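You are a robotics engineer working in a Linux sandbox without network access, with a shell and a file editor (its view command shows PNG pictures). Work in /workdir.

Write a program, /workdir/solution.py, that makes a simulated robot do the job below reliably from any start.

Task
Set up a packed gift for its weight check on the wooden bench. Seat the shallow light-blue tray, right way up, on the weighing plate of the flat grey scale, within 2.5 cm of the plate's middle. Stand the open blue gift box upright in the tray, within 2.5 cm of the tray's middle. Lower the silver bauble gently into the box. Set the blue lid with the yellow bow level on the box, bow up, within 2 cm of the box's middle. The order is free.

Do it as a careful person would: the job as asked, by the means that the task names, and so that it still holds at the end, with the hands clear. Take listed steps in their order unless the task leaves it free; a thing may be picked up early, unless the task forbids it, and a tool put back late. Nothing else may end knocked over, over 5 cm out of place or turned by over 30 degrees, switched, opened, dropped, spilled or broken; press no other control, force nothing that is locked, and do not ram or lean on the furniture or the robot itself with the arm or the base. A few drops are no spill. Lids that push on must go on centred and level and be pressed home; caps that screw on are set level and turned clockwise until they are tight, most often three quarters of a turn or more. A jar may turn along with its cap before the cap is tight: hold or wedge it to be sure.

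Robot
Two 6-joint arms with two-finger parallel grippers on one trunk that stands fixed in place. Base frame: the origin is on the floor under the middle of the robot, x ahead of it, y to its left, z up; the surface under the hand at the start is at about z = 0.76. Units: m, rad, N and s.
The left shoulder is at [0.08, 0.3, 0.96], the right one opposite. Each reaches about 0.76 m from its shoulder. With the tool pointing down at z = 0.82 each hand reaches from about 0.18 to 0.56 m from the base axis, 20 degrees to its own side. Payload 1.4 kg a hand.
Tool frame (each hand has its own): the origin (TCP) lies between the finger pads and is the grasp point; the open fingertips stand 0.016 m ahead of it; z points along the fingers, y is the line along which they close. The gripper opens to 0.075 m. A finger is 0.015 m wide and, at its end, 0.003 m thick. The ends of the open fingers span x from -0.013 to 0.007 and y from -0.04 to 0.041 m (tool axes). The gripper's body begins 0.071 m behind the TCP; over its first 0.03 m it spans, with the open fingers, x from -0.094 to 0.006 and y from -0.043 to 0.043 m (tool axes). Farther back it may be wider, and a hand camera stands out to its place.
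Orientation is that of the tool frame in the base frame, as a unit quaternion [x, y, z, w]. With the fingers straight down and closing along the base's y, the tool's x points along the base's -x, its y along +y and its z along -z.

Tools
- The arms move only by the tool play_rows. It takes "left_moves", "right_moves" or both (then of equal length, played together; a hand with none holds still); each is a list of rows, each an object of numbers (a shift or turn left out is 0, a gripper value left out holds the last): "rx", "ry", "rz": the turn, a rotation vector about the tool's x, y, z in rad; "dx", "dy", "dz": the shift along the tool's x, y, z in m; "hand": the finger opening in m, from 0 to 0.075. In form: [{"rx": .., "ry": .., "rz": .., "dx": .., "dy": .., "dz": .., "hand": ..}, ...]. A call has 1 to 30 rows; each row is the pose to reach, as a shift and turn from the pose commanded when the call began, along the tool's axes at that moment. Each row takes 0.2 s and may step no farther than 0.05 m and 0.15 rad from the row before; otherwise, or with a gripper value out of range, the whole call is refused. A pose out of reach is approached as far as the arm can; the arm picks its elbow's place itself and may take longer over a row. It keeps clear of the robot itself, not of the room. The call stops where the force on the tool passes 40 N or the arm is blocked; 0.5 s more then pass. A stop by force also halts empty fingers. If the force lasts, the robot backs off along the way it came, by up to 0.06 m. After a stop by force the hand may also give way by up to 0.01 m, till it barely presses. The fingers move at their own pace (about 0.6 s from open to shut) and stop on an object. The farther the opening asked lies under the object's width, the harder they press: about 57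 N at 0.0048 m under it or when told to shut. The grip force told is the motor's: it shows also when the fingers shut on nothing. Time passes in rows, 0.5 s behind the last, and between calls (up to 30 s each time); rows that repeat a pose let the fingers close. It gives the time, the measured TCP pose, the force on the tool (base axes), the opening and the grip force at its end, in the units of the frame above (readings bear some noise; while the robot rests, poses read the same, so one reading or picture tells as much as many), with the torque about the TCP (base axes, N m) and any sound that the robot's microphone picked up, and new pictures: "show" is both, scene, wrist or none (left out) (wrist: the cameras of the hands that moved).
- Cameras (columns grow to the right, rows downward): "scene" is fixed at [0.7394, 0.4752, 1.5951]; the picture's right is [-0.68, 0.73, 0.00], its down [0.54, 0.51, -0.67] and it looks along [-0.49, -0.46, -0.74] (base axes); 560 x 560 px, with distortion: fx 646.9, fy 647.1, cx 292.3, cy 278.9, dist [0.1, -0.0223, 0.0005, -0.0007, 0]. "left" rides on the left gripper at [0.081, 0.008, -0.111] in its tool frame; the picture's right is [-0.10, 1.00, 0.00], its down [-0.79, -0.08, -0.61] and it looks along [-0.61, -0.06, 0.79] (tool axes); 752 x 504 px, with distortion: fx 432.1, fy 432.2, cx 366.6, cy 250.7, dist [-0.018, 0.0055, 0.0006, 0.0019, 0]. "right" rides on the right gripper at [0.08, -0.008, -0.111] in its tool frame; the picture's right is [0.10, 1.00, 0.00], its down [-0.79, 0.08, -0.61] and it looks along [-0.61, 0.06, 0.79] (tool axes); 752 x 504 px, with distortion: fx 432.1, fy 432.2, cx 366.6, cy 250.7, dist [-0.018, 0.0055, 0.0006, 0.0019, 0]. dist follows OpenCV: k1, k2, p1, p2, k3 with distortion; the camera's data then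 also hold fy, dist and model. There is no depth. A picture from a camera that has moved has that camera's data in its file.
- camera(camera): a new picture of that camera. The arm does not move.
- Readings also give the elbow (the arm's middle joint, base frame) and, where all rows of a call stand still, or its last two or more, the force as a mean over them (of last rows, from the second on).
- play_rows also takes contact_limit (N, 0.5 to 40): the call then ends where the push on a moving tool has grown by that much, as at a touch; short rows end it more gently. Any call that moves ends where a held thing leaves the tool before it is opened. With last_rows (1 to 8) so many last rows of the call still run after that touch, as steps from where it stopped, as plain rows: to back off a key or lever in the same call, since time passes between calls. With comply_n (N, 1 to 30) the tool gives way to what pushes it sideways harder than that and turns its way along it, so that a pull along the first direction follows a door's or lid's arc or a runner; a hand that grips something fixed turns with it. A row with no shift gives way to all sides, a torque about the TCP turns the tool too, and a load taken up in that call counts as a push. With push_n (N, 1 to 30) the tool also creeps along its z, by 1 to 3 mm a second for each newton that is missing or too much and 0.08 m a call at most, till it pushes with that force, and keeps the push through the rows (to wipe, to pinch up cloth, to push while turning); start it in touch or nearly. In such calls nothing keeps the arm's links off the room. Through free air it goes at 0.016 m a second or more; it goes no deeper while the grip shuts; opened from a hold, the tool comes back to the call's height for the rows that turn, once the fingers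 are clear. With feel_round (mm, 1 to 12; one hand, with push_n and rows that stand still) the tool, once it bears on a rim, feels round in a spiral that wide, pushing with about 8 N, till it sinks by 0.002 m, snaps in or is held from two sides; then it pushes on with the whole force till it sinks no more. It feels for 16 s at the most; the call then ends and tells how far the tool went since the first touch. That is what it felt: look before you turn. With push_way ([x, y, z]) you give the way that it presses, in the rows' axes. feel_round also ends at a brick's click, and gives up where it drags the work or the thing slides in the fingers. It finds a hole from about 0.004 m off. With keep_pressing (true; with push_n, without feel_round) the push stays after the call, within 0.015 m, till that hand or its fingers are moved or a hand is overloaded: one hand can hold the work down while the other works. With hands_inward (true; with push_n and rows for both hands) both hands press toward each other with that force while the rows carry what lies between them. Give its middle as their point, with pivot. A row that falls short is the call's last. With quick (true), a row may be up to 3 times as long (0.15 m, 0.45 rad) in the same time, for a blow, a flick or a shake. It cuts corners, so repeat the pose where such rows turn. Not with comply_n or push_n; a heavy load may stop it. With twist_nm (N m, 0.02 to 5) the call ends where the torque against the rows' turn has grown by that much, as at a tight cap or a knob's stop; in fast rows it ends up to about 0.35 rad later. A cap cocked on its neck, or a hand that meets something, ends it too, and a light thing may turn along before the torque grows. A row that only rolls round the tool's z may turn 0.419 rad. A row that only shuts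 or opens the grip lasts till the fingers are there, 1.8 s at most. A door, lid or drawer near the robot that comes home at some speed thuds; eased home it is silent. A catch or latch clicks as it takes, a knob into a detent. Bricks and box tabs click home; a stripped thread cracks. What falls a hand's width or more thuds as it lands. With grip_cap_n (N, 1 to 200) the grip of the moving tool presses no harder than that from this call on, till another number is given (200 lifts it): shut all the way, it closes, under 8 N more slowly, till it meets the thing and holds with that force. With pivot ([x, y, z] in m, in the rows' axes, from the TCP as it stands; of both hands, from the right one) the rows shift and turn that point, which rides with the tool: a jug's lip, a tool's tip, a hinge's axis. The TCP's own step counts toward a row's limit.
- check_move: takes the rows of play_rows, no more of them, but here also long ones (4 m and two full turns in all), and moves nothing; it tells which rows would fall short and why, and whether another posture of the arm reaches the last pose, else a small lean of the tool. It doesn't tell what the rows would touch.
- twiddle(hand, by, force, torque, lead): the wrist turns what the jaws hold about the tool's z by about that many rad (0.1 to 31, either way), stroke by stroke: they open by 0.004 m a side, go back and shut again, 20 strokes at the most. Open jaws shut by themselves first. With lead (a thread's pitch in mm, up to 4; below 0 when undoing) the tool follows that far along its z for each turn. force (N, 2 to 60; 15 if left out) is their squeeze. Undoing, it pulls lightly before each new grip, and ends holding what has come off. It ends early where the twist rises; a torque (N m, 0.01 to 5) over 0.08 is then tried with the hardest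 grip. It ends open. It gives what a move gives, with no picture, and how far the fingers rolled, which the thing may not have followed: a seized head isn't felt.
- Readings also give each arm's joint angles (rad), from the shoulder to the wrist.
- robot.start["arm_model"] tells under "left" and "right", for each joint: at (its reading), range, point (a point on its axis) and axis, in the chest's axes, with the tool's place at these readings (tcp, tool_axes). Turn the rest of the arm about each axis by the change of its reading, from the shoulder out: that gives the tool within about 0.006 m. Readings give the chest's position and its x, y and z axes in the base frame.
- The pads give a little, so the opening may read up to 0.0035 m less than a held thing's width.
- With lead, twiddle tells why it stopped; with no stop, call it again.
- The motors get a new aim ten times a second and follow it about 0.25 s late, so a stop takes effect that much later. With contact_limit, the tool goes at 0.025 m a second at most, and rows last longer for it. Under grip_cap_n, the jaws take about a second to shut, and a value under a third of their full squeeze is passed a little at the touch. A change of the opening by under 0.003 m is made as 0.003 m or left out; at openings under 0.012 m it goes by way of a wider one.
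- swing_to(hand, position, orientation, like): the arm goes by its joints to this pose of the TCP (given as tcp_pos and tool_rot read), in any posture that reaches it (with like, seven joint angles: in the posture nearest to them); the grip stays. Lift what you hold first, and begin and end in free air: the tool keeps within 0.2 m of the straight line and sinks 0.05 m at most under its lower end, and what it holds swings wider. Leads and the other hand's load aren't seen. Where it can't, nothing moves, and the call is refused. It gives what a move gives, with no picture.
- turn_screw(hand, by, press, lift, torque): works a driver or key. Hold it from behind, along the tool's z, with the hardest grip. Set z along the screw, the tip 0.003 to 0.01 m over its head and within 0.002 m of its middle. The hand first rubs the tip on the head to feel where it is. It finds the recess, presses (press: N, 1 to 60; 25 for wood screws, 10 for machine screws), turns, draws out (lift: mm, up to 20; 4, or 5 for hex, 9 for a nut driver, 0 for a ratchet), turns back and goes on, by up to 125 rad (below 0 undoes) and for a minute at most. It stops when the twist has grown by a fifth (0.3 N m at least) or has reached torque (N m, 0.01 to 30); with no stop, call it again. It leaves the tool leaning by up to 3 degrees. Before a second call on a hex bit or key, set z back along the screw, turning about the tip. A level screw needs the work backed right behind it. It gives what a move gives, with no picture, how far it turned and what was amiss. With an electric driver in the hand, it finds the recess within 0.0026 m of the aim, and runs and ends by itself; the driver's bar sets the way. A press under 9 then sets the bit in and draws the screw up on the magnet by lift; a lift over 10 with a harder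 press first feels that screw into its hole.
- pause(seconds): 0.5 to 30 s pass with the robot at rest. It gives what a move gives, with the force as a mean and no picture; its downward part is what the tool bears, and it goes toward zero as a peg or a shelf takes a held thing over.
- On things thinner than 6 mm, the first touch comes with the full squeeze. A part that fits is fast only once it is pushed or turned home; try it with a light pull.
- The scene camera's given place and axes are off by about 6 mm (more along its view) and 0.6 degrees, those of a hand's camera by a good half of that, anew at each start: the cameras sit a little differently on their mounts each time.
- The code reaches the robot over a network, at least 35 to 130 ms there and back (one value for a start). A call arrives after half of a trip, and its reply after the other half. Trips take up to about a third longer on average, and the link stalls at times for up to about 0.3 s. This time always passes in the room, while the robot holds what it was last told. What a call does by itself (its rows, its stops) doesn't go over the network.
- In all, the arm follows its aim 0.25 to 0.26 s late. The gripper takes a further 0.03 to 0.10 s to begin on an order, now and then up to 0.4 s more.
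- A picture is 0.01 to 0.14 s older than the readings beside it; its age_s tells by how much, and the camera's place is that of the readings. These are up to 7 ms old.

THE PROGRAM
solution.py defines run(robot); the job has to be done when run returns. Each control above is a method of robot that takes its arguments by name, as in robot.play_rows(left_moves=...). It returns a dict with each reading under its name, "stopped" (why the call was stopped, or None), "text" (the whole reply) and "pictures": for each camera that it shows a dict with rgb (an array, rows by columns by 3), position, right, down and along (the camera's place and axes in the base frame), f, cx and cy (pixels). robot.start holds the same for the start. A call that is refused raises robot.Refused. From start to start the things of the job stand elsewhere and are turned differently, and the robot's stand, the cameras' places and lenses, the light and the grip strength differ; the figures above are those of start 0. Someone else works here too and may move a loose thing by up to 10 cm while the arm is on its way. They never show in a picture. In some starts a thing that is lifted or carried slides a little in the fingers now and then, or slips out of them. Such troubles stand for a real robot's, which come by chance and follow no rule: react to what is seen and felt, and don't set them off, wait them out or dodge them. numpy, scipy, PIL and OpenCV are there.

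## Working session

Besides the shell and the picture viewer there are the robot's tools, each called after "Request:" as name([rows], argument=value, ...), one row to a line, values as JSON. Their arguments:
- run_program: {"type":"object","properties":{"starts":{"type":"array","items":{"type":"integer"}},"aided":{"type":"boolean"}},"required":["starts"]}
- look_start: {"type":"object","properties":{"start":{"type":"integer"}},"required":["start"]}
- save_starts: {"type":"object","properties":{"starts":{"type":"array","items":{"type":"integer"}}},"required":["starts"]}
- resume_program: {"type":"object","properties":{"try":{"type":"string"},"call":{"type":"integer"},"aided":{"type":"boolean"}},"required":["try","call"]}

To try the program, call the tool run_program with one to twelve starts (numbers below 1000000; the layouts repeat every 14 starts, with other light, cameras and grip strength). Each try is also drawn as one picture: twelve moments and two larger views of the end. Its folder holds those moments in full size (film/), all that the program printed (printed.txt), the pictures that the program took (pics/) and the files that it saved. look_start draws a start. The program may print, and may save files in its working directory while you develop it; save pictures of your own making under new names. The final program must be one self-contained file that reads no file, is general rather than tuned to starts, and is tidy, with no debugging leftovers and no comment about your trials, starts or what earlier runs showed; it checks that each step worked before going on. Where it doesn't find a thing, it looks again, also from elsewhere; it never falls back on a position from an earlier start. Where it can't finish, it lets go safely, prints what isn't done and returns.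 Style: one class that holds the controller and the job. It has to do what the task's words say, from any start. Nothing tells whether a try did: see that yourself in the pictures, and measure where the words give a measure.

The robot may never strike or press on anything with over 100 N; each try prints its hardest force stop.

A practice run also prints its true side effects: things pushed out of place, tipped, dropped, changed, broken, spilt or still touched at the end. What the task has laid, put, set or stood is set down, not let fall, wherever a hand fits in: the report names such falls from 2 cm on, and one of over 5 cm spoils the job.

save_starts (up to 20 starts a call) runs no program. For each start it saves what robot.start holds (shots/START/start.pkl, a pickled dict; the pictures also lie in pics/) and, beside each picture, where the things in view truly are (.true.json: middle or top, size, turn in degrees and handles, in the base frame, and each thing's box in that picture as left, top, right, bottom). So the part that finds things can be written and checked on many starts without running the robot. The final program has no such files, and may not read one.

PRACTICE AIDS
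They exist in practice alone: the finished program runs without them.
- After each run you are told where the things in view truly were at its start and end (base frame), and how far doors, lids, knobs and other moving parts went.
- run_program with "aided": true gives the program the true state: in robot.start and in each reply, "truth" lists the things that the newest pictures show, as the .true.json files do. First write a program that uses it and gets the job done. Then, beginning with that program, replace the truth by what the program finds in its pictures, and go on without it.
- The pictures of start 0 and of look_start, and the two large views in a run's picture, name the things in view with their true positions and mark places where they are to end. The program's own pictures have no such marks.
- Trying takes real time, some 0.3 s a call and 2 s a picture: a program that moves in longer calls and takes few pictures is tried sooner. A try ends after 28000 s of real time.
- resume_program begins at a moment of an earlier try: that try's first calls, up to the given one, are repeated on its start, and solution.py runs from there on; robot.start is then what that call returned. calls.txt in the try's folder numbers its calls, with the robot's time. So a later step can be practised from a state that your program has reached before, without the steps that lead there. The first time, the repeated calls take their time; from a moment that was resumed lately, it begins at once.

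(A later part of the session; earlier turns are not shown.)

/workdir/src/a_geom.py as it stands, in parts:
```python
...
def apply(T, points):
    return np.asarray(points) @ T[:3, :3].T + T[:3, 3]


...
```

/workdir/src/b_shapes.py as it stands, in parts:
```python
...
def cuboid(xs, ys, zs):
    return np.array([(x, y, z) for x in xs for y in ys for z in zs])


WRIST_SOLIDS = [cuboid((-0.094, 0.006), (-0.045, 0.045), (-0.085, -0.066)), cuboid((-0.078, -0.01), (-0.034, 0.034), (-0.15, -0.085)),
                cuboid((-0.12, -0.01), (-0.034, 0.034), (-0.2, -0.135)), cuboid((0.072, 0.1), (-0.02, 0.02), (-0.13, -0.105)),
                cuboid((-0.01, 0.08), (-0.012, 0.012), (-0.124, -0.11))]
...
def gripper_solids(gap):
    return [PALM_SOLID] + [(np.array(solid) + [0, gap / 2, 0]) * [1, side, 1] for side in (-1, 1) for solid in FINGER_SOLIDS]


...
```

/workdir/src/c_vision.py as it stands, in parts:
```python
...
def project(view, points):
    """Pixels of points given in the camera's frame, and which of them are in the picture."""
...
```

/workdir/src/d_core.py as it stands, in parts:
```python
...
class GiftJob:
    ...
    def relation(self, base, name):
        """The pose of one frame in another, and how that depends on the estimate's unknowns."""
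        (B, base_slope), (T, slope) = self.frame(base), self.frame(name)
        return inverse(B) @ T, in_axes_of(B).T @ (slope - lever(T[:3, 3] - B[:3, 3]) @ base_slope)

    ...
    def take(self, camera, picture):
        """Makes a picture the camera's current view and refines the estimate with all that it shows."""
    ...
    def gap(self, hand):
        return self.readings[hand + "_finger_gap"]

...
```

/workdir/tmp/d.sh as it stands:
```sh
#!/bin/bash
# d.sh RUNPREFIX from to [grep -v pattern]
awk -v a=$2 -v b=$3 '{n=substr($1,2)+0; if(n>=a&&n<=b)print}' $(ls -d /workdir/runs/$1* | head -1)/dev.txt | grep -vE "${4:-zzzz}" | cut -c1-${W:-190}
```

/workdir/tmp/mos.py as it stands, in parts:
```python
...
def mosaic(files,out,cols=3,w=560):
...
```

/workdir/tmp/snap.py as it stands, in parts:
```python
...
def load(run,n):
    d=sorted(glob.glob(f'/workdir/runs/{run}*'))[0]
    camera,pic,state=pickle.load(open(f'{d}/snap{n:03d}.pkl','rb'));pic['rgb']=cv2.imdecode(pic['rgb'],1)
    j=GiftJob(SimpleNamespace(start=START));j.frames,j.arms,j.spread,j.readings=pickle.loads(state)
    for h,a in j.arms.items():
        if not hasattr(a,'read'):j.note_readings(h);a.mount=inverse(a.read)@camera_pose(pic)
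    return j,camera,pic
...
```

```bash
cd /workdir && cat src/c_vision.py
```

```text
# ---------------------------------------------------------------- pictures

WOOD_COLOUR = np.array([1.17, 1.0, 0.77], np.float32)


def ramp(values, start, end):
    return np.clip((values - start) / (end - start), 0, 1)


def make_view(picture):
    """A picture with its colours balanced on the bench's wood, and maps of what each pixel may be."""
    rgb = picture["rgb"].astype(np.float32)
    soft = cv2.GaussianBlur(rgb, (0, 0), 1.0) + 2
    sample = soft[::4, ::4].reshape(-1, 3)
    sample = sample[sample[:, 1] > 0.45 * np.percentile(sample[:, 1], 90)]
    warmth, lime = np.log(sample[:, 0] / sample[:, 2]), np.log(sample[:, 1] ** 2 / sample[:, 0] / sample[:, 2]) / 2
    warm = np.percentile(warmth[lime < 0.2], 90)
    gain = WOOD_COLOUR / np.median(sample[np.abs(warmth - warm + 0.03) < 0.09], axis=0)
    red, light, blue = np.log(soft * gain).transpose(2, 0, 1)
    cool, lime = blue - red, light - (red + blue) / 2
    deep = ramp(cool - 0.5 * light, 0.42, 0.58) * ramp(cool, 0.2, 0.3)
    yellow = ramp(lime, 0.17, 0.25) * ramp(cool, -0.5, -0.65)
    wood = ramp(cool, -0.22, -0.32) * (1 - yellow) * ramp(light, -1.0, -0.8)
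    neutral = ramp(cool, -0.3, -0.2) * ramp(cool, 0.2, 0.12)
    lit, bluish = ramp(light, -0.7, -0.5), ramp(cool, 0.08, 0.18)
    colours = dict(blue=deep, yellow=yellow, wood=wood, bluish=bluish, pale=bluish * (1 - deep) * lit, grey=neutral * lit,
                   liner=neutral * ramp(light, -1.2, -0.9), shiny=neutral * ramp(light, -0.9, -0.6), dim=ramp(light, -0.05, -0.15),
                   button=neutral * ramp(light, -0.25, -0.5), green=neutral * lit * ramp(lime, 0.02, 0.06))
    return SimpleNamespace(
        mixes=[rgb * gain @ mix for mix in MIXES], colours=colours, covered=np.zeros_like(light), rgb=picture["rgb"],
        size=np.array(rgb.shape[1::-1]), focal=np.array([picture["f"], picture["fy"]]),
        centre=np.array([picture["cx"], picture["cy"]]), dist=np.array(picture["dist"]))


def camera_pose(picture):
    axes = np.array([picture["right"], picture["down"], picture["along"]]).T
    return pose(picture["position"], Rotation.from_matrix(axes).as_matrix())


def project(view, points):
    """Pixels of points given in the camera's frame, and which of them are in the picture."""
    depth = points[..., 2]
    x, y = (points[..., i] / np.maximum(depth, 1e-3) for i in (0, 1))
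    r2 = np.minimum(x * x + y * y, 3.0)
    k1, k2, p1, p2, k3 = view.dist
    radial = 1 + r2 * (k1 + r2 * (k2 + r2 * k3))
    u = (x * radial + 2 * p1 * x * y + p2 * (r2 + 2 * x * x)) * view.focal[0] + view.centre[0]
    v = (y * radial + p1 * (r2 + 2 * y * y) + 2 * p2 * x * y) * view.focal[1] + view.centre[1]
    seen = (depth > 0.02) & (r2 < 2.0) & (u > 5) & (v > 5) & (u < view.size[0] - 6) & (v < view.size[1] - 6)
    return np.stack([u, v], -1), seen


def cover(view, solids):
    """Marks the pixels that these convex solids (corners in the camera's frame) hide."""
    for corners in solids:
        if corners[:, 2].min() > 0.01:
            cv2.fillConvexPoly(view.covered, cv2.convexHull(project(view, corners)[0].round().astype(np.int32)), 1.0)


def read_map(image, pixels):
    flat = np.clip(pixels, -10, 4000).reshape(-1, pixels.shape[-2], 2).astype(np.float32)
    return cv2.remap(image, flat, None, cv2.INTER_LINEAR, borderMode=cv2.BORDER_REPLICATE).reshape(pixels.shape[:-1])


def before_wood(view, points):
    """Which of these points (camera frame) have the bare bench behind them, so that nothing can be there."""
    pixels, seen = project(view, points)
    return seen & (read_map(cv2.erode(view.colours["wood"], np.ones((7, 7))), pixels[None])[0] > 0.95)


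def entry_along(T, low, high, points):
    """Where the rays from the camera to these points enter a block at T, as a share of the way; inf if they miss it."""
    eye = inverse(T)[:3, 3]
    rays = points @ T[:3, :3]
    rays[np.abs(rays) < 1e-9] = 1e-9
    a, b = (low - eye) / rays, (high - eye) / rays
    enter, leave = np.minimum(a, b).max(-1), np.maximum(a, b).min(-1)
    return np.where((enter < leave) & (leave > 0), enter, np.inf)


def hidden(name, others, points, outline=False):
    """Which points of a thing the others hide; with `outline`, also those in front of a thing of the same colour."""
    result = np.zeros(points.shape[:-1], bool)
    for other, T in others.items():
        low, high = bounds_of(other)
        blocks = BLOCKS[other] if (name, other) == ("bauble", "box") else [(low, high - UP * 0.002 * (other == "tray"))]
        alike = SHAPES[other].colour == SHAPES[name].colour or (name, other) == ("box", "tray")
        for low, high in blocks:
            result |= entry_along(T, low, high, points) < np.where(alike & np.asarray(outline), 1e9, 1.0)
    return result


def colour_match(view, name, rotations, positions, others):
    """For many poses (camera frame), how well the picture's colours fit: near 1 for a whole match, below 0 for bare bench.

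    The first result is for the whole thing, the second for those parts of it that are in sight."""
    shape = SHAPES[name]
    colours, places, normals, weights = shape.spots
    if shape.radius:
        facing = -positions / np.linalg.norm(positions, axis=1, keepdims=True)
        across = np.cross(rotations[:, :, 2], facing)
        across /= np.linalg.norm(across, axis=1, keepdims=True) + 1e-9
        rotations = np.stack([across, np.cross(facing, across), facing], 2)
    points = (rotations @ places.T).transpose(0, 2, 1) + positions[:, None]
    facing = np.sum((rotations @ normals.T).transpose(0, 2, 1) * points, 2) / np.linalg.norm(points, axis=2)
    weights = weights * np.where(colours == "beside", facing < 0, ramp(facing, -0.05, -0.3))
    pixels, seen = project(view, points)
    seen &= (read_map(view.covered, pixels) < 0.5) & ~hidden(name, others, points)
    telling = seen & ~hidden(name, others, points, True)
    wood, own = read_map(view.colours["wood"], pixels), read_map(view.colours[shape.colour], pixels)
    merit = 0.5 * wood - own
    for colour in set(colours) - {"beside"}:
        spots = colours == colour
        found, blue, pale = (read_map(view.colours[key], pixels[:, spots]) for key in (colour, "blue", "pale"))
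        if colour == "pale" and "box" in others:
            shaded = np.linalg.norm(points[:, spots] - others["box"][:3, 3], axis=-1) < 0.14
            found = np.where(shaded, read_map(view.colours["bluish"], pixels[:, spots]), found)
        merit[:, spots] = found - (1 - found) * np.maximum(wood[:, spots], 0.6 * np.maximum(blue, pale))
    shown = weights * seen * ~np.isin(colours, ("beside", "yellow"))
    return (np.sum(merit * weights * telling, 1) / np.sum(weights * np.where(colours == "beside", 0.5, 1.0), 1),
            (np.sum(merit * shown, 1) + 0.4) / (np.sum(shown, 1) + 1))


def climb_colours(view, name, guess, spread, others, rounds=5, count=250):
    """The pose near the guess (camera frame, covariance `spread`) whose colours fit best, and how well they do."""
    rng = np.random.default_rng(0)
    root = np.linalg.cholesky(spread)
    middle, width = np.zeros(6), np.eye(6) * 1.3
    for _ in range(rounds):
        draws = np.vstack([middle, middle + rng.standard_normal((count, 6)) @ width.T])
        changes = draws @ root.T
        match = colour_match(view, name, turn(changes[:, 3:]) @ guess[:3, :3], guess[:3, 3] + changes[:, :3], others)[0]
        order = np.argsort(0.003 * np.sum(draws ** 2, 1) - match)
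        best = draws[order[:count // 12]]
        middle, width = best.mean(0), np.linalg.cholesky(np.cov(best.T) + 0.1 * width @ width.T)
    return nudged(guess, changes[order[0]]), match[order[0]]


def ahead_part(corners, depths):
    """The corners of that part of a convex solid whose depth is over 0."""
    ahead = depths > 0
    cuts = [a + (b - a) * near / (near - far) for a, near in zip(corners[ahead], depths[ahead])
            for b, far in zip(corners[~ahead], depths[~ahead])]
    return np.vstack([corners[ahead], *cuts])


def edge_points(view, shape, T, spacing=5.0):
    """Points along the edges of a shape at T (camera frame): place, edge direction, falling side, mix, edge number.

    The edges of the outline have even numbers, the marks odd ones."""
    eye = inverse(T)[:3, 3]
    if shape.radius:
        radius, distance = shape.radius, np.linalg.norm(eye)
        if distance < 1.5 * radius:
            return None
        toward = eye / distance
        across = np.cross(toward, [0.3, 0.5, 0.8])
        across /= np.linalg.norm(across)
        count = int(np.clip(2 * radius / distance * view.focal[0], 36, 120))
        angles = np.arange(count)[:, None] * 2 * np.pi / count
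        out = np.cos(angles) * across + np.sin(angles) * np.cross(toward, across)
        places = toward * radius ** 2 / distance + out * radius * np.sqrt(1 - (radius / distance) ** 2)
        return places, np.cross(toward, out), out, np.full(count, shape.mix), np.arange(count) * 6 // count * 2
    edges = [(*m.ends, m.falling, m.mix, 2 * i + 1) for i, m in enumerate(shape.marks)
             if m.normal @ (eye - m.ends[0]) > 0.12 * np.linalg.norm(eye - m.ends[0])]
    if len(shape.hull):
        hull = ahead_part(shape.hull, apply(T, shape.hull)[:, 2] - 0.015)
        if len(hull) < 4:
            return None
        corners = apply(T, hull)
        ring = hull[ConvexHull(corners[:, :2] / corners[:, 2:], qhull_options="QJ").vertices]
        edges += [(a, b, a - shape.hull.mean(0), shape.mix, 2 * i) for i, (a, b) in enumerate(zip(ring, np.roll(ring, -1, 0)))
                  if min(a[2], b[2]) < shape.outlined or eye[2] - shape.height > 0.6 * np.linalg.norm(eye)]
    parts = []
    for start, end, falling, mix, number in edges:
        ends = apply(T, [start, end])
        length = np.linalg.norm(np.diff(ends[:, :2] / np.maximum(ends[:, 2:], 0.015), axis=0)) * view.focal[0]
        count = int(min((length - 3) / spacing, 60))
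        if count > 0:
            share = (2.5 + (np.arange(count)[:, None] + 0.5) / count * (length - 5)) / length
            along = (end - start) / np.linalg.norm(end - start)
            parts.append((start + share * (end - start), np.tile(along, (count, 1)), np.tile(falling, (count, 1)),
                          np.full(count, mix), np.full(count, number)))
    return [np.concatenate(column) for column in zip(*parts)] if parts else None


def measure_edges(view, shape, T, unseen, reach):
    """Seeks the shape's edges within `reach` pixels of where T puts them."""
    found = edge_points(view, shape, T)
    if found is None:
        return None
    places, along, falling, mix, number = found
    pixels, seen = project(view, apply(T, places))
    tangent = project(view, apply(T, places + 1e-4 * along))[0] - pixels
    tangent /= np.linalg.norm(tangent, axis=1, keepdims=True) + 1e-12
    normal = tangent[:, ::-1] * [1, -1]
    normal *= np.sign(np.sum(normal * (project(view, apply(T, places + 1e-3 * falling))[0] - pixels), 1))[:, None]
    keep = seen & ~unseen(T, places, number % 2 == 0)
    if keep.sum() < 6:
        return None
    places, pixels, tangent, normal, mix, number = (a[keep] for a in (places, pixels, tangent, normal, mix, number))
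    steps = np.arange(-int(reach) - 3, int(reach) + 3.01, 0.5)
    lines = pixels[:, None] + steps[:, None] * normal[:, None]

    def fall_of(m, rows):
        profile = sum(read_map(view.mixes[m], lines[rows] + s * tangent[rows, None]) for s in (-1.5, 0, 1.5)) / 3
        return -np.gradient(cv2.GaussianBlur(profile, (9, 1), 1.4), 0.5, axis=1)

    fall = np.zeros(lines.shape[:2])
    for m in np.unique(mix):
        rows = mix == m
        fall[rows] = np.hypot(fall_of(COOL_MIX, rows), fall_of(DARK_MIX, rows)) if m == ANY_MIX else fall_of(m, rows)
    fall /= LEAST_FALL[mix, None]
    blocked = cv2.dilate(read_map(view.covered, lines), np.ones((1, 9))) > 0.5
    peak = (fall > 1) & (fall >= np.roll(fall, 1, 1)) & (fall > np.roll(fall, -1, 1)) & (np.abs(steps) <= reach) & ~blocked
    merit = peak * np.sqrt(np.maximum(fall, 0)) * np.exp(-0.5 * (steps / reach) ** 2)
    best = np.clip(merit.argmax(1), 1, len(steps) - 2)
    before, at, after = (fall[np.arange(len(best)), best + i] for i in (-1, 0, 1))
    hit = merit.max(1) > 0
    offset = np.where(hit, steps[best] + 0.25 * (before - after) / np.minimum(before - 2 * at + after, -1e-6), 0)
    free = hit | ~blocked[:, len(steps) // 2]
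    return SimpleNamespace(places=places[free], normal=normal[free], number=number[free], hit=hit[free],
                           target=(pixels + offset[:, None] * normal)[free], total=len(keep))


def edge_errors(view, edges, T):
    """How far (pixels) the found edges lie from the shape's at T, and how a nudge of T moves the shape's."""
    points = apply(T, edges.places)
    error = np.sum((edges.target - project(view, points)[0]) * edges.normal, 1)
    pull = edges.normal * view.focal / points[:, 2:]
    pull = np.c_[pull, -np.sum(pull * points[:, :2], 1) / points[:, 2]]
    return error, np.c_[pull, np.cross(points - T[:3, 3], pull)]


def weighed(edges, weight, error, slope):
    """Errors and slopes scaled to unit noise, allowing for a blur that swells or shrinks the whole outline."""
    root = np.sqrt(weight)
    rows, swell = root[:, None] * np.c_[error, slope], 0.5 * root * (edges.number % 2 == 0)
    size = swell @ swell + 1e-9
    rows -= np.outer(swell, swell @ rows) * (1 - (1 + size) ** -0.5) / size
    return rows[:, 0], rows[:, 1:]


def fit_edges(view, shape, start, guess, spread, unseen, reaches):
    """Refines a pose (camera frame) on the picture's edges, held toward the guess, whose covariance is `spread`."""
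    T, stiffness = start, np.linalg.inv(spread)
    for reach in reaches:
        edges = measure_edges(view, shape, T, unseen, reach)
        if edges is None or edges.hit.sum() < 6:
            return None
        # Points on one edge err together, so a long edge counts as a few points only.
        trust = edges.hit / (0.5 ** 2 + 0.25 ** 2 * np.bincount(edges.number, edges.hit)[edges.number])
        for tolerance in np.maximum(reach * np.array([1.0, 0.5, 0.3, 0.2]), 1.0):
            error, slope = edge_errors(view, edges, T)
            weight = trust / (1 + (error / tolerance) ** 2) ** 2
            error, slope = weighed(edges, weight, error, slope)
            T = nudged(T, np.linalg.solve(slope.T @ slope + stiffness, slope.T @ error + stiffness @ difference(guess, T)))
    error, slope = edge_errors(view, edges, T)
    good = edges.hit & (np.abs(error) < 1.5)
    error, slope = weighed(edges, weight, error, slope)
    return SimpleNamespace(pose=T, slope=slope, error=error, edges=edges, good=good)


def fit_thing(view, name, start, guess, spread, others, reach=10):
    """An edge fit of a thing, with the count of edge points for it and against it."""
    def unseen(T, places, outline):
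        points = apply(T, places)
        ribbon = outline & (np.abs(places[:, 0]) < 0.011) & (shape.colour == "blue")
        return hidden(name, others, points, outline) | ribbon | (entry_along(T, *BOW, points) < 1) & (name == "lid")

    shape = SHAPES[name]
    fit = fit_edges(view, shape, start, guess, spread, unseen, np.geomspace(reach, 3, 2 + int(np.log2(reach / 2))))
    if fit is None:
        return None
    edges = fit.edges
    pixels = project(view, apply(fit.pose, edges.places))[0]
    missed = ~fit.good & (edges.number % 2 == 0)
    # Near their foot the glossy blue walls mirror the bench, and an edge may not show.
    faint = missed & (edges.places[:, 2] < 1e-4) & (shape.colour == "blue")
    wrong = (read_map(view.colours["wood"], pixels - 3.5 * edges.normal) > 0.5) & ~faint
    if shape.colour in ("blue", "pale"):
        wrong |= read_map(view.colours[shape.colour], pixels + 3.5 * edges.normal) > 0.5
    fit.count, fit.against = int(fit.good.sum()), int(np.sum(missed & wrong)) // (3 if shape.radius else 1)
    fit.share = fit.count / (len(fit.good) - 0.6 * faint.sum())
    fit.match, fit.hue = np.ravel(colour_match(view, name, fit.pose[None, :3, :3], fit.pose[None, :3, 3], others))
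    fit.convincing = (fit.count >= 20 and fit.share > 0.5 and fit.against < 3 + 0.12 * fit.count
                      and fit.hue > (-0.3 if shape.radius else 0.25))
    fit.strong = fit.convincing and fit.count * fit.share ** 2 + 30 * fit.match > (35 if shape.radius else 45)
    if shape.radius:
        # Unlike a white patch on the bench, a mirror ball has a clean outline with dim parts inside it.
        fit.dim = read_map(view.colours["dim"], pixels - 3.5 * edges.normal).mean()
        fit.strong &= fit.share > 0.68 and fit.dim > 0.15
    return fit


def convincing(fit):
    return fit is not None and fit.convincing


def merit_of(fit):
    """How much a fit speaks for a thing being there, or against it."""
    if fit is None:
        return 0.0
    if not convincing(fit):
        return min(0.0, 100 * fit.match) - 1e-3 * fit.against
    return fit.count * fit.share - 2 * fit.against + 50 * fit.match


def seek_thing(view, name, camera, places, spread, others):
    """The upright poses, at the best of many places (base frame), that the picture bears out for a thing."""
    shape = SHAPES[name]
    back = inverse(camera)
    pixels, seen = project(view, apply(back, places + UP * shape.height * (not shape.radius)))
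    likely = view.colours["liner" if name == "box" else shape.colour] + (name == "lid") * view.colours["yellow"]
    places = places[seen & (read_map(cv2.blur(likely, (15, 15)), pixels[None])[0] > 0.25)] if seen.any() else places[:0]
    if not len(places):
        return []
    yaws = np.arange(0, max(shape.symmetry, 0.1), np.pi / 12)
    match = np.array([colour_match(view, name, np.tile(back[:3, :3] @ turn(UP * yaw), (len(places), 1, 1)),
                                   apply(back, places), others)[0] for yaw in yaws])
    found = []
    for _ in range(3):
        i, j = np.unravel_index(match.argmax(), match.shape)
        if match[i, j] < 0.2:
            break
        guess = back @ flat_pose(*places[j], yaws[i])
        start, _ = climb_colours(view, name, guess, spread(places[j]), others)
        fit = fit_thing(view, name, start, guess, spread(places[j]), others)
        if convincing(fit) and fit.strong and fit.match > 0.35:
            found.append(flat_pose(*(camera @ fit.pose)[:2, 3], places[j, 2], yaw_of(camera @ fit.pose)))
        near = np.linalg.norm(places - places[j], axis=1) < 0.6 * shape.half.min()
        match[np.ix_(np.abs(wrapped(yaws - yaws[i], max(shape.symmetry, 0.1))) < 0.7, near)] = -1
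    return found
```

```bash
cd /workdir && cat tmp/t26.py; cat tmp/t13.py; cat tmp/tr.py; ls runs | tail -20; W=170 tmp/d.sh 023_start0 95 135 look
```

```text
exec(open('/workdir/tmp/snap.py').read().split("if __name__")[0])
ims=[]
for spec in sys.argv[1:]:
    run,n,h=spec.split(':');j,c,p=load(run,int(n));j.take(c,p);v=j.views[c]
    T=j.relation(v.camera,h)[0];P=apply(T,[-0.02,0,-0.055]);ctr=project(v,P)[0]
    r=0.13/np.linalg.norm(P)*v.focal[0];sc=375/r;sg=1 if c=='scene' else -1
    M=np.array([[sg*sc,0,375-sg*ctr[0]*sc],[0,sg*sc,375-sg*ctr[1]*sc]])
    im=cv2.warpAffine((255*(v.rgb[:,:,::-1]/255.)**0.55).astype(np.uint8),M,(750,750),flags=cv2.INTER_CUBIC)
    for k,S in enumerate(gripper_solids(j.gap(h))+WRIST_SOLIDS):
        q=project(v,apply(T,S))[0]@M[:,:2].T+M[:,2]
        cv2.polylines(im,[cv2.convexHull(q.astype(np.int32))],True,(0,255,0) if 0<k<5 else (0,0,255),1,cv2.LINE_AA)
    cv2.putText(im,spec,(5,25),0,0.7,(0,0,255),2);ims.append(im)
mosaic(ims,'/workdir/tmp/a.png',2,750)
exec(open('/workdir/tmp/off.py').read())
def desc(j,n,p):
    T=j.where(n)@p.grip;P=j.where(BASES[n])@p.way.poses[-1];G=P@p.grip
    hd=lambda T:np.degrees(np.arctan2(-T[0,1],T[1,1]));tl=lambda T:np.degrees(np.arccos(-T[2,2]))
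    el=[j.joints_for(p.hand,X,j.arms[p.hand].at)[0][2] for X in (T,shifted(T,UP*p.hold.rise),j.where(BASES[n])@p.way.poses[0]@p.grip,G)]
    cl=lambda X,g:1000*j.clearance(apply(X,hand_points(g)),j.things(n))
    x=' seat %s room %.0f/%.0f'%(((P[:3,3]-apply(j.where('box'),SEATS[n]))*1000).round().astype(int),cl(T,p.hold.opening),cl(G,p.hold.widths[1])) if n=='bauble' else ''
    return '%s %s t%.0f>%.0f hd %.0f>%.0f%s el %.2f c%.2f|'%('cap' if p.hold.delicate else n,p.hand[0],tl(T),tl(G),hd(T),hd(G),x,min(el),p.cost)
for i in (map(int,sys.argv[1:]) if sys.argv[1:] else range(14)):
    s=pickle.load(open(f'/workdir/shots/{i}/start.pkl','rb'));j=GiftJob(SimpleNamespace(start=s));TP=start_truth(i)
    for n,T in TP.items():j.assume(n,T,STANDING)
    d=OVER_BENCH-TP['scale'][:3,3]-[0.042,0.371,0];j.free=np.hypot(d[:,0]/0.085,d[:,1]/0.1)>1
    out='';t=time.time()
    for n,base in BASES.items():
        B=j.where(base)
        try:
            p=j.choose_grip(n);out+=desc(j,n,p) if n=='bauble' or len(sys.argv)>14 else ''
            if p.hold.delicate:
                j.handled.add(n)
                try:out+=desc(j,n,j.choose_grip(n))
                except Trouble as e:out+=str(e)
            j.assume(n,B@p.way.poses[-1],STANDING)
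        except Trouble as e:out+=str(e)+'|';j.assume(n,B@pose(SEATS[n]),STANDING)
    print(i,'%.1f'%(time.time()-t),out,flush=True)
import pickle,sys,glob,numpy as np,re
# trace of true tray/box places over calls
for run in sys.argv[1:]:
  for d in sorted(glob.glob('/workdir/runs/'+run)):
    L=pickle.load(open(d+'/log.pkl','rb'));ev={}
    for l in open(d+'/dev.txt'):
        m=re.match(r'#(\d+) (PLAN \w+|FIT_IN \w+ \w+|fingers \w+ 0\.0[1-9]|SAY .{25})',l)
        if m:ev.setdefault(int(m[1]),[]).append(m[2].replace('fingers','open').replace(' 0.0',' '))
    out=[];last={};pan=None
    for i,(n,k,o) in enumerate(L,1):
        for t in o.get('truth') or ():
            if t['name']=='parcel scale':pan=np.array(t['centre'][:2])+[0.018,0]
            if t['name'] in('weighing tray','gift box') and 'centre' in t and pan is not None:
                p=(np.array(t['centre'][:2])-pan)*1000;c=t['name'][0]
                if np.abs(p).max()<40 and t['foot_top_z'][0]<0.7815 and (c not in last or np.abs(p-last[c]).max()>1.5):last[c]=p;out.append('#%d %s(%.0f,%.0f,%.0f°)'%(i,'T' if c=='w' else 'B',*p,(t['yaw']+45)%90-45))
        out+=['[%d %s]'%(i,e) for e in ev.get(i,())]
    print(d[-12:],*out,'\n')
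014_start4
015_start4
016_start4
017_start4
018_start4
019_start4
020_start4
021_start0
021_start1
021_start10
021_start13
021_start4
021_start7
022_start2
023_start0
023_start1
023_start17
023_start19
023_start20
023_start21
#95 glide right 5 to [532. -30. 866.] top 868 err [ 0.9  0.9  2.4  0.3 -0.4  0.1] F [6.7, 4.1, 0.7] gap 0.0028
#96 fingers right 0.0218 {} -> 0.0217 0.1 
#97 glide right 42 to [533. -29. 911.] top 911 err [ 2.   0.3  0.5  0.3 -0.4 -0. ] F [-5.1, -4.1, -1.7] gap 0.0217
#99 SURVEY
#100 glide left 218 to [270. 270. 980.] top 980 err [-0.6 -0.3 -1.7 -0.   0.5  0.5] F [-1.0, -1.8, -1.3] gap 0.075
#102 glide right 367 to [ 270. -270.  980.] top 980 err [ 0.4  0.6  2.2  0.3 -0.8 -0.1] F [-1.8, 0.7, -2.6] gap 0.075
#105    truth tray [0.547, 0.031, 0.784] [0.778, 0.79] -90.0 0 est [542.9  33.7 778.3] yaw 90.4 lean 0.0
#105    truth box [0.546, 0.032, 0.828] [0.78, 0.877] -90.0 0 est [542.3  34.  779.9] yaw 90.3 lean 0.1
#105    truth bauble [0.589, 0.16, 0.797] [0.76, 0.835] 177.0 0 est [585.3 162.9 789.6] yaw -0.4 lean 0.0
#105    truth lid [0.291, 0.076, 0.786] [0.76, 0.812] -81.0 0 est [286.8  78.4 760. ] yaw 98.8 lean 0.0
#105    truth scale [0.54, 0.03, 0.769] [0.76, 0.778] -90.0 0 est [535.7  33.6 760.2] yaw -89.7 lean 0.2
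#105 placed {'tray', 'box'} tray [ -0.1 -10.7   0.1] 0.2 box [ 0.3  0.7 -0.3] 0.1
#105 PLAN bauble left tilt 21>25 hd -40>0 at [-7. -0.] seat [0. 0. 0.] c6.64
#107 glide left 333 to [569. 176. 875.] top 979 err [ 0.9  0.9  7.4 -0.2 -0.5  0.1] F [-7.6, 0.2, -1.7] gap 0.075
#109    truth bauble [0.589, 0.16, 0.797] [0.76, 0.835] 177.0 0 est [585.9 163.9 789.6] yaw -0.4 lean 0.0
#110 glide left 47 to [581. 168. 838.] top 883 err [-0.2  0.   3.1 -0.3 -0.6 -0.3] F [0.2, 1.1, 2.2] gap 0.075
#111 settle 2 calls miss 0.2 [-0.   0.   0.1  0.4  0.5  0. ]
#113    truth bauble [0.589, 0.16, 0.797] [0.76, 0.835] 177.0 0 est [585.7 164.2 789.6] yaw -0.4 lean 0.0
#114 glide left 42 to [581. 168. 796.] top 838 err [ 2.9 -0.9  4.9 -0.3 -1.1  0.4] F [0.4, -0.3, 2.5] gap 0.075
#116 settle 3 calls miss 0.8 [-0.5 -0.5  0.5  0.3  0.5 -0.3]
#118    truth bauble [0.589, 0.16, 0.797] [0.76, 0.835] 177.0 0 est [585.7 164.2 789.6] yaw -0.4 lean 0.0
#119 fingers left 0.0 {'grip_cap_n': 7} -> 0.0589 11.3 
#120 fingers left 0.0 {'grip_cap_n': 12} -> 0.0589 10.5 
#121 glide left 20 to [579. 170. 813.] top 813 err [ -4.3   1.3 -10.6   0.4   1.5  -0.1] F [-1.4, 0.9, -1.4] gap 0.0589
#123    truth bauble [0.585, 0.161, 0.806] [0.767, 0.844] 177.0 2 est [581.  164.5 798.9] yaw -0.5 lean 1.7
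#123    in hand [-1.6  1.5 -2.   0.   0.1 -0. ]
#123 WAY tilt 25 hd 0 seat [0. 0. 0.] c3.18
#124 glide left 201 to [525.  36. 922.] top 935 err [-2.4 -0.3 -1.9  0.2  0.3 -0.1] F [0.2, 0.6, 0.9] gap 0.0589
#127 glide right 216 to [ 414. -130.  943.] top 985 err [-0.3 -0.9 -4.9 -0.2  0.7 -0.4] F [-3.4, -0.8, -1.3] gap 0.075
#129    truth box [0.543, 0.014, 0.828] [0.78, 0.877] -94.0 0 est [540.5  21.9 779.1] yaw 87.1 lean 0.1
#129    truth bauble [0.534, 0.031, 0.925] [0.879, 0.97] -142.0 13 est [530.2  35.1 918. ] yaw 40.9 lean 13.4
#129    in hand [-1.8  1.6 -2.1  0.   0.1 -0. ]
#129    rel bauble [ 12.9  11.2 104.9] yaw 43.9 lean 13.5 doubt 2.3
#131 settle 2 calls miss 0.7 [-0.5 -0.5  0.1  1.2  1.1  0. ]
#133    truth bauble [0.537, 0.019, 0.926] [0.879, 0.972] -144.0 14 est [534.6  22.2 920. ] yaw 38.2 lean 15.0
#133    in hand [-1.9  1.5 -2.2  0.   0.1 -0.1]
#134 settle 1 calls miss 0.8 [ 0.1 -0.9  1.4  0.9  1.2  0.1]
```

```bash
cd /workdir && python3 tmp/tr.py '023_*'; python3 tmp/t26.py 023_start0:108:left 023_start0:112:left 023_start0:117:left 023_start0:122:left
```

```text
s/023_start0 [5 PLAN tray] #39 T(-10,2,0°) #46 T(-5,1,0°) [47 open left 1] [55 PLAN box] #83 B(-7,1,0°) #90 T(-8,1,0°) #91 T(-11,1,0°) #92 B(-9,2,0°) [94 FIT_IN box True] #95 B(-12,1,0°) [96 open right 2] [105 PLAN bauble] #114 T(-13,-13,-3°) #114 B(-14,-12,-3°) #115 T(-14,-17,-4°) #115 B(-15,-16,-4°) #146 T(-12,-18,-4°) #146 B(-13,-17,-4°) #147 B(-11,-19,-4°) #148 T(-11,-20,-4°) [148 open left 6] [178 PLAN lid] #211 B(-9,-21,-4°) [214 FIT_IN lid True] #216 T(-9,-20,-4°) #216 B(-7,-23,-4°) [217 open left 3] [226 SAY The gift is packed and st] 

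s/023_start1 [6 PLAN tray] #27 T(-7,2,0°) #32 T(-5,-1,0°) [33 open left 1] [41 PLAN box] #74 T(-7,-1,0°) #74 B(-9,0,0°) [77 FIT_IN box True] #78 B(-7,0,0°) [79 open right 2] [88 PLAN bauble] #125 T(-4,-3,0°) #125 B(-4,-2,0°) [126 open left 6] [155 PLAN lid] #187 T(1,0,0°) #187 B(2,2,-1°) #188 T(3,2,-1°) #188 B(5,4,-1°) [190 FIT_IN lid True] #191 T(9,6,-1°) #191 B(10,7,-1°) [193 open right 3] [202 SAY The gift is packed and st] 

/023_start17 [6 PLAN tray] #30 T(-4,-2,0°) [32 open left 1] [40 PLAN box] #72 T(-7,-2,0°) [75 FIT_IN box True] #76 B(-9,-1,0°) [77 open right 2] [87 PLAN bauble] [126 open left 6] [141 PLAN lid] #172 B(-7,1,-1°) [175 FIT_IN lid True] #176 B(-5,3,-1°) [178 open right 3] [187 SAY The gift is packed and st] 

/023_start19 [5 PLAN tray] #33 T(-4,-3,0°) #34 T(-2,-4,0°) [36 open left 1] [44 PLAN box] #74 T(-4,-4,0°) #75 T(-7,-4,0°) [78 FIT_IN box True] #79 T(-5,-3,0°) #79 B(-6,-5,0°) [80 open right 2] [90 PLAN bauble] [127 open left 2] [156 PLAN lid] #189 T(0,-6,1°) #189 B(0,-8,0°) #190 T(2,-7,1°) #190 B(2,-10,0°) [192 FIT_IN lid True] #193 B(5,-11,0°) [194 open left 3] [203 SAY The gift is packed and st] 

/023_start20 [6 PLAN tray] #32 T(-2,0,0°) #33 T(2,-1,0°) [35 open left 1] [43 PLAN box] #77 T(-4,-1,0°) #77 B(-11,-2,0°) #78 T(-6,-1,0°) #78 B(-7,2,0°) #79 B(-4,1,0°) [81 FIT_IN box True] #84 T(-4,0,0°) #85 B(-2,2,0°) [85 open right 2] [94 PLAN bauble] [142 open left 6] [156 PLAN lid] #188 T(-2,1,0°) #188 B(0,2,0°) #189 T(3,-2,0°) #189 B(6,-2,0°) #190 T(6,-5,0°) #190 B(8,-4,0°) [192 FIT_IN lid True] #193 T(16,-12,0°) #193 B(19,-12,0°) #194 T(20,-14,0°) #194 B(22,-15,0°) #195 T(17,-12,0°) #195 B(15,-7,0°) [196 open left 3] [205 PLAN lid] #223 T(15,-12,-3°) #224 B(13,-7,-5°) #227 T(13,-13,-4°) #244 B(16,-6,-5°) #245 T(16,-12,-4°) [247 FIT_IN lid True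] [249 open right 3] [258 SAY The gift is packed and st] 

/023_start21 [5 PLAN tray] #26 T(-8,1,0°) #31 T(-5,-1,0°) [32 open left 1] [40 PLAN box] #78 T(-9,-1,-1°) #79 B(-9,-3,-1°) [81 FIT_IN box True] [83 open right 2] [92 PLAN bauble] [128 open left 6] [143 PLAN lid] #171 B(-7,-3,-1°) #172 T(-6,-2,0°) #172 B(-3,-5,0°) #173 T(-4,-3,0°) [175 FIT_IN lid True] #176 B(0,-7,0°) #177 T(-2,-5,0°) [179 open left 3] [188 SAY The gift is packed and st] 
```

View /workdir/tmp/a.png

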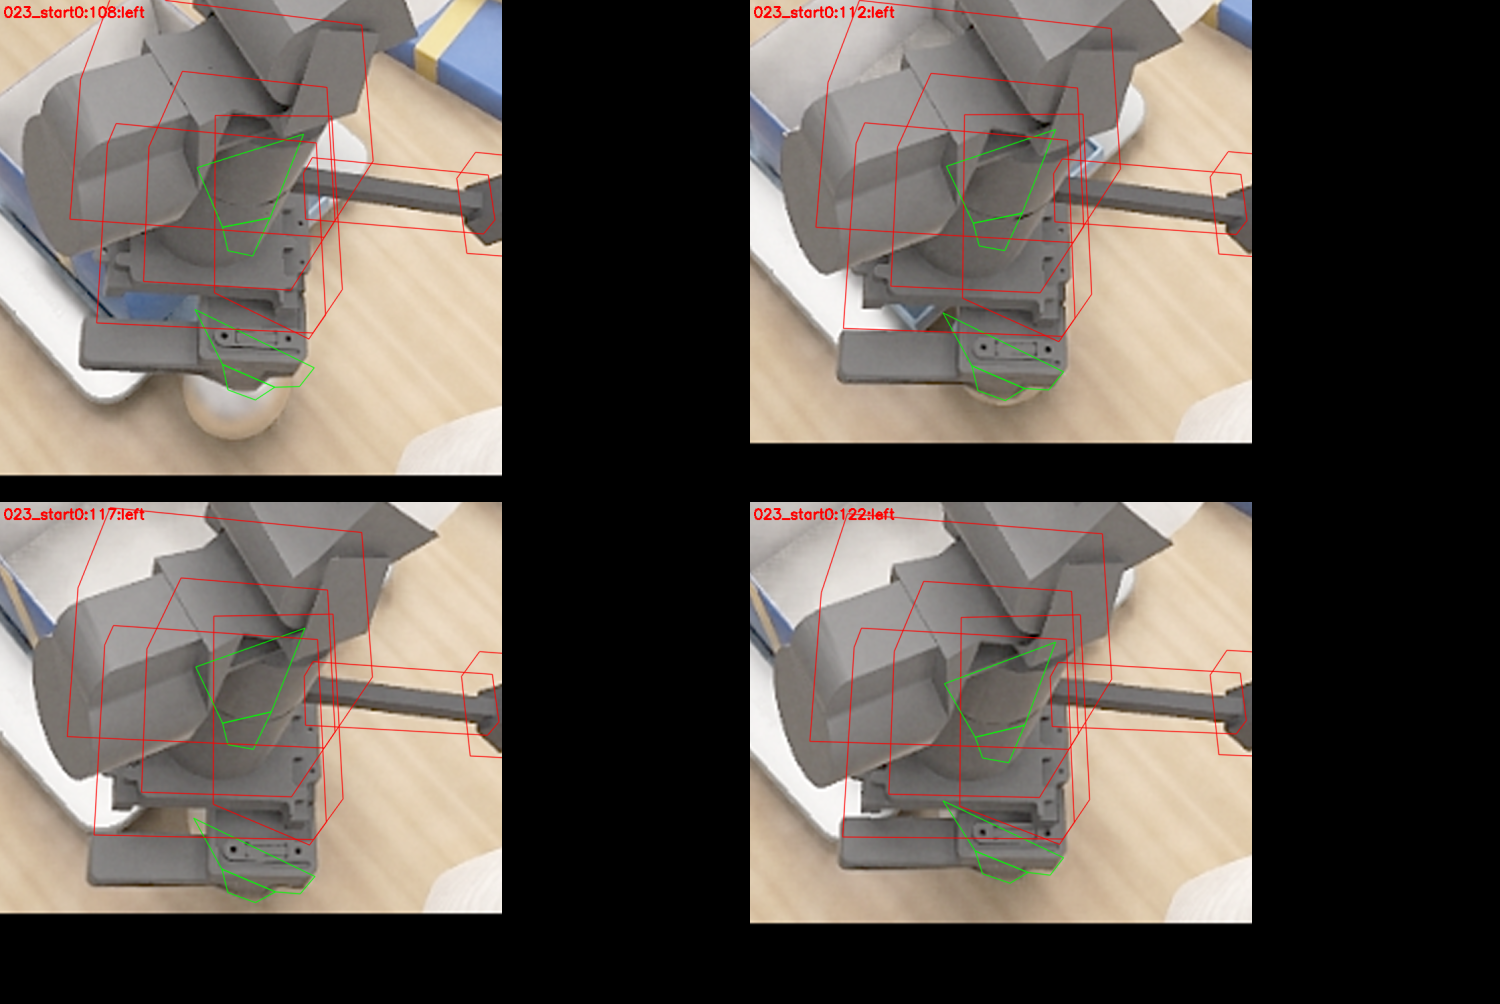

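```bash
cd /workdir && W=120 tmp/d.sh 023_start0 124 150 'glide|settle|truth|hand|rel' ; W=120 tmp/d.sh 023_start0 70 96 'glide|settle|truth|hand|rel'; head -30 tmp/snap.py
```

```text
#125 look scene pic 58  lid:69/0/0.97/0.98/s0 (tray:21/0/0.88/0.22) (box:14/1/0.18/0.65) scale:64/0/1.00/0.86/s1 (bauble
#126 look left pic 59  bauble:58/1/0.67/0.84/s1
#128 look scene pic 60  lid:68/0/0.96/0.98/s0 (tray:21/0/0.81/0.23) (box:15/1/0.19/0.65) scale:64/0/1.00/0.87/s1 (bauble
#129 look right pic 61  lid:64/1/0.88/0.52/s7 (tray:18/7/0.53/0.85) box:119/0/0.92/0.99/s76 scale:64/0/0.75/0.73/s12 bau
#132 look scene pic 62  lid:66/0/0.93/0.98/s0 tray:22/0/0.88/0.48/s4 box:59/1/0.91/0.96/s24 scale:66/0/1.00/0.77/s1 (bau
#133 look right pic 63  lid:64/0/0.90/0.53/s3 (tray:13/7/0.34/0.70) box:125/2/0.99/0.99/s3 scale:67/0/0.69/0.77/s4 baubl
#135 look scene pic 64  lid:66/0/0.93/0.98/s0 tray:23/0/0.92/0.52/s4 box:58/1/0.91/0.96/s5 scale:66/0/1.00/0.78/s1 (baub
#136 look right pic 65  lid:64/1/0.88/0.55/s2 (tray:18/9/0.38/0.58) box:125/1/0.99/0.99/s1 scale:69/0/0.71/0.74/s6 baubl
#143 look scene pic 66  lid:68/0/0.96/0.98/s0 tray:23/0/0.92/0.52/s3 box:50/1/0.88/0.91/s2 scale:66/0/1.00/0.76/s1 (baub
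#144 look right pic 67  lid:63/1/0.88/0.60/s4 (tray:13/5/0.34/0.70) box:115/3/0.96/0.93/s5 scale:67/0/0.69/0.78/s1
#148 fingers left 0.0654 {} -> 0.0651 0.0 
#70 look right pic 34  box:125/0/0.91/0.97/s2 (bauble:16/0/0.70/0.95)
#70 WAY tilt 29 hd 0 seat [0. 2. 0.] c0.04
#73 look scene pic 35  lid:66/0/0.93/0.98/s0 tray:39/0/0.87/0.95/s1 box:84/0/0.98/0.96/s1 scale:61/0/0.98/0.84/s3 bauble
#74 look right pic 36  tray:37/0/1.00/0.85/s3 box:123/3/0.96/0.97/s3
#76 look scene pic 37  lid:33/0/0.87/0.86/s1 tray:36/0/0.78/0.95/s1 box:84/0/0.99/0.96/s2 scale:61/0/0.98/0.84/s2 bauble
#77 look left pic 38  tray:86/0/1.00/0.96/s2 box:109/0/1.00/0.98/s4 scale:97/0/0.84/0.88/s4 bauble:74/0/0.95/0.58/s3
#81 look scene pic 39  lid:33/0/0.87/0.86/s1 tray:43/0/0.96/0.94/s0 box:83/0/0.97/0.95/s2 scale:62/0/0.98/0.63/s2 bauble
#82 look left pic 40  tray:87/0/0.99/0.97/s2 box:108/1/1.00/0.98/s3 scale:94/1/0.81/0.87/s2 bauble:74/0/0.94/0.57/s4
#88 look scene pic 41  lid:33/0/0.87/0.86/s1 tray:36/2/0.80/0.91/s1 box:78/0/0.96/0.96/s1 scale:66/0/1.00/0.83/s2 bauble
#89 look left pic 42  tray:81/0/0.99/0.88/s1 box:107/1/1.00/0.95/s3 scale:97/0/0.84/0.83/s3 bauble:73/0/0.92/0.57/s4
#93 look scene pic 43  lid:32/0/0.86/0.86/s1 tray:36/1/0.80/0.91/s5 box:75/1/0.95/0.97/s1 scale:64/0/0.97/0.80/s2 bauble
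#94 look left pic 44  tray:80/0/0.99/0.93/s0 box:104/0/1.00/0.95/s2 scale:93/0/0.80/0.84/s5 bauble:71/1/0.90/0.57/s2
#94 FIT_IN box True
#96 fingers right 0.0218 {} -> 0.0217 0.1 
exec(open('/workdir/tmp/off.py').read())
def load(run,n):
    d=sorted(glob.glob(f'/workdir/runs/{run}*'))[0]
    camera,pic,state=pickle.load(open(f'{d}/snap{n:03d}.pkl','rb'));pic['rgb']=cv2.imdecode(pic['rgb'],1)
    j=GiftJob(SimpleNamespace(start=START));j.frames,j.arms,j.spread,j.readings=pickle.loads(state)
    for h,a in j.arms.items():
        if not hasattr(a,'read'):j.note_readings(h);a.mount=inverse(a.read)@camera_pose(pic)
    return j,camera,pic
START=pickle.load(open('/workdir/shots/0/start.pkl','rb'))
def draw(j,camera,only=None,dots=True):
    v=j.views[camera];sc=2 if camera=='scene' else 1.5;im=cv2.resize(v.rgb[:,:,::-1],None,fx=sc,fy=sc,interpolation=cv2.INTER_CUBIC);txt=''
    cov=cv2.resize(v.covered,im.shape[1::-1])>0.5
    im[cov]=im[cov]*[1,0.8,1]+[0,0,20]*(im[cov]<230)
    for n in j.things():
        f=v.seen.get(n) or j.best_fit(v,n)
        if f is None or (only and n not in only):continue
        txt+=(' %s:%d/%d/%.2f/%.2f/%.2f' if n in v.seen else ' (%s:%d/%d/%.2f/%.2f/%.2f)')%(n,f.count,f.against,f.share,f.match,f.hue)
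        px=project(v,apply(f.pose,f.edges.places))[0]
        if dots:
          for t,h,g in zip(px,f.edges.hit,f.good):
            cv2.circle(im,tuple(((t+0.5)*sc*16-8).astype(int)),24,(0,255,0) if g else (0,0,255) if h else (255,0,255),-1,cv2.LINE_AA,4)
    if camera=='scene':
        c=project(v,apply(inverse(j.where('scene')),j.where(only[0] if only else 'scale')[:3,3]+UP*0.04))[0]*sc
        x,y=int(np.clip(c[0]-282,0,im.shape[1]-564)),int(np.clip(c[1]-189,0,im.shape[0]-378));im=cv2.resize(im[y:y+378,x:x+564],None,fx=2,fy=2)
    else:im=np.ascontiguousarray(im[::-1,::-1])
    return im,txt
if __name__=='__main__':
    ims=[];only=[a for a in sys.argv[2:] if a in SHAPES]
    for n in [int(a) for a in sys.argv[2:] if a.isdigit()]:
        j,camera,pic=load(sys.argv[1],n);j.take(camera,pic);im,txt=draw(j,camera,only,'-n' not in sys.argv);print(n,camera,txt)
```

```bash
cd /workdir && cat > tmp/t27.py <<'EOF'
exec(open('/workdir/tmp/snap.py').read().split("if __name__")[0])
ims=[]
BAR=cuboid((-0.094,0.006),(0.008,0.024),(-0.071,-0.058))
for spec in sys.argv[1:]:
    run,n,h=spec.split(':');j,c,p=load(run,int(n));j.take(c,p);v=j.views[c]
    T=j.relation(v.camera,h)[0];P=apply(T,[-0.04,0,-0.07]);ctr=project(v,P)[0]
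    r=0.12/np.linalg.norm(P)*v.focal[0];sc=375/r;sg=1 if c=='scene' else -1
    M=np.array([[sg*sc,0,375-sg*ctr[0]*sc],[0,sg*sc,375-sg*ctr[1]*sc]])
    im=cv2.warpAffine((255*(v.rgb[:,:,::-1]/255.)**0.55).astype(np.uint8),M,(750,750),flags=cv2.INTER_CUBIC)
    g=j.gap(h)
    for k,S in enumerate(gripper_solids(g)+WRIST_SOLIDS+[(BAR+[0,g/2,0])*[1,s,1] for s in (-1,1)]):
        q=project(v,apply(T,S))[0]@M[:,:2].T+M[:,2]
        cv2.polylines(im,[cv2.convexHull(q.astype(np.int32))],True,(0,255,0) if 0<k<5 else (255,0,0) if k>9 else (0,0,255),1,cv2.LINE_AA)
    cv2.putText(im,spec,(5,25),0,0.7,(0,0,255),2);ims.append(im)
mosaic(ims,'/workdir/tmp/a.png',2,750)
EOF
python3 tmp/t27.py 023_start0:129:left 023_start0:144:left 023_start0:94:right 023_start0:117:left
```

```text
(no output)
```

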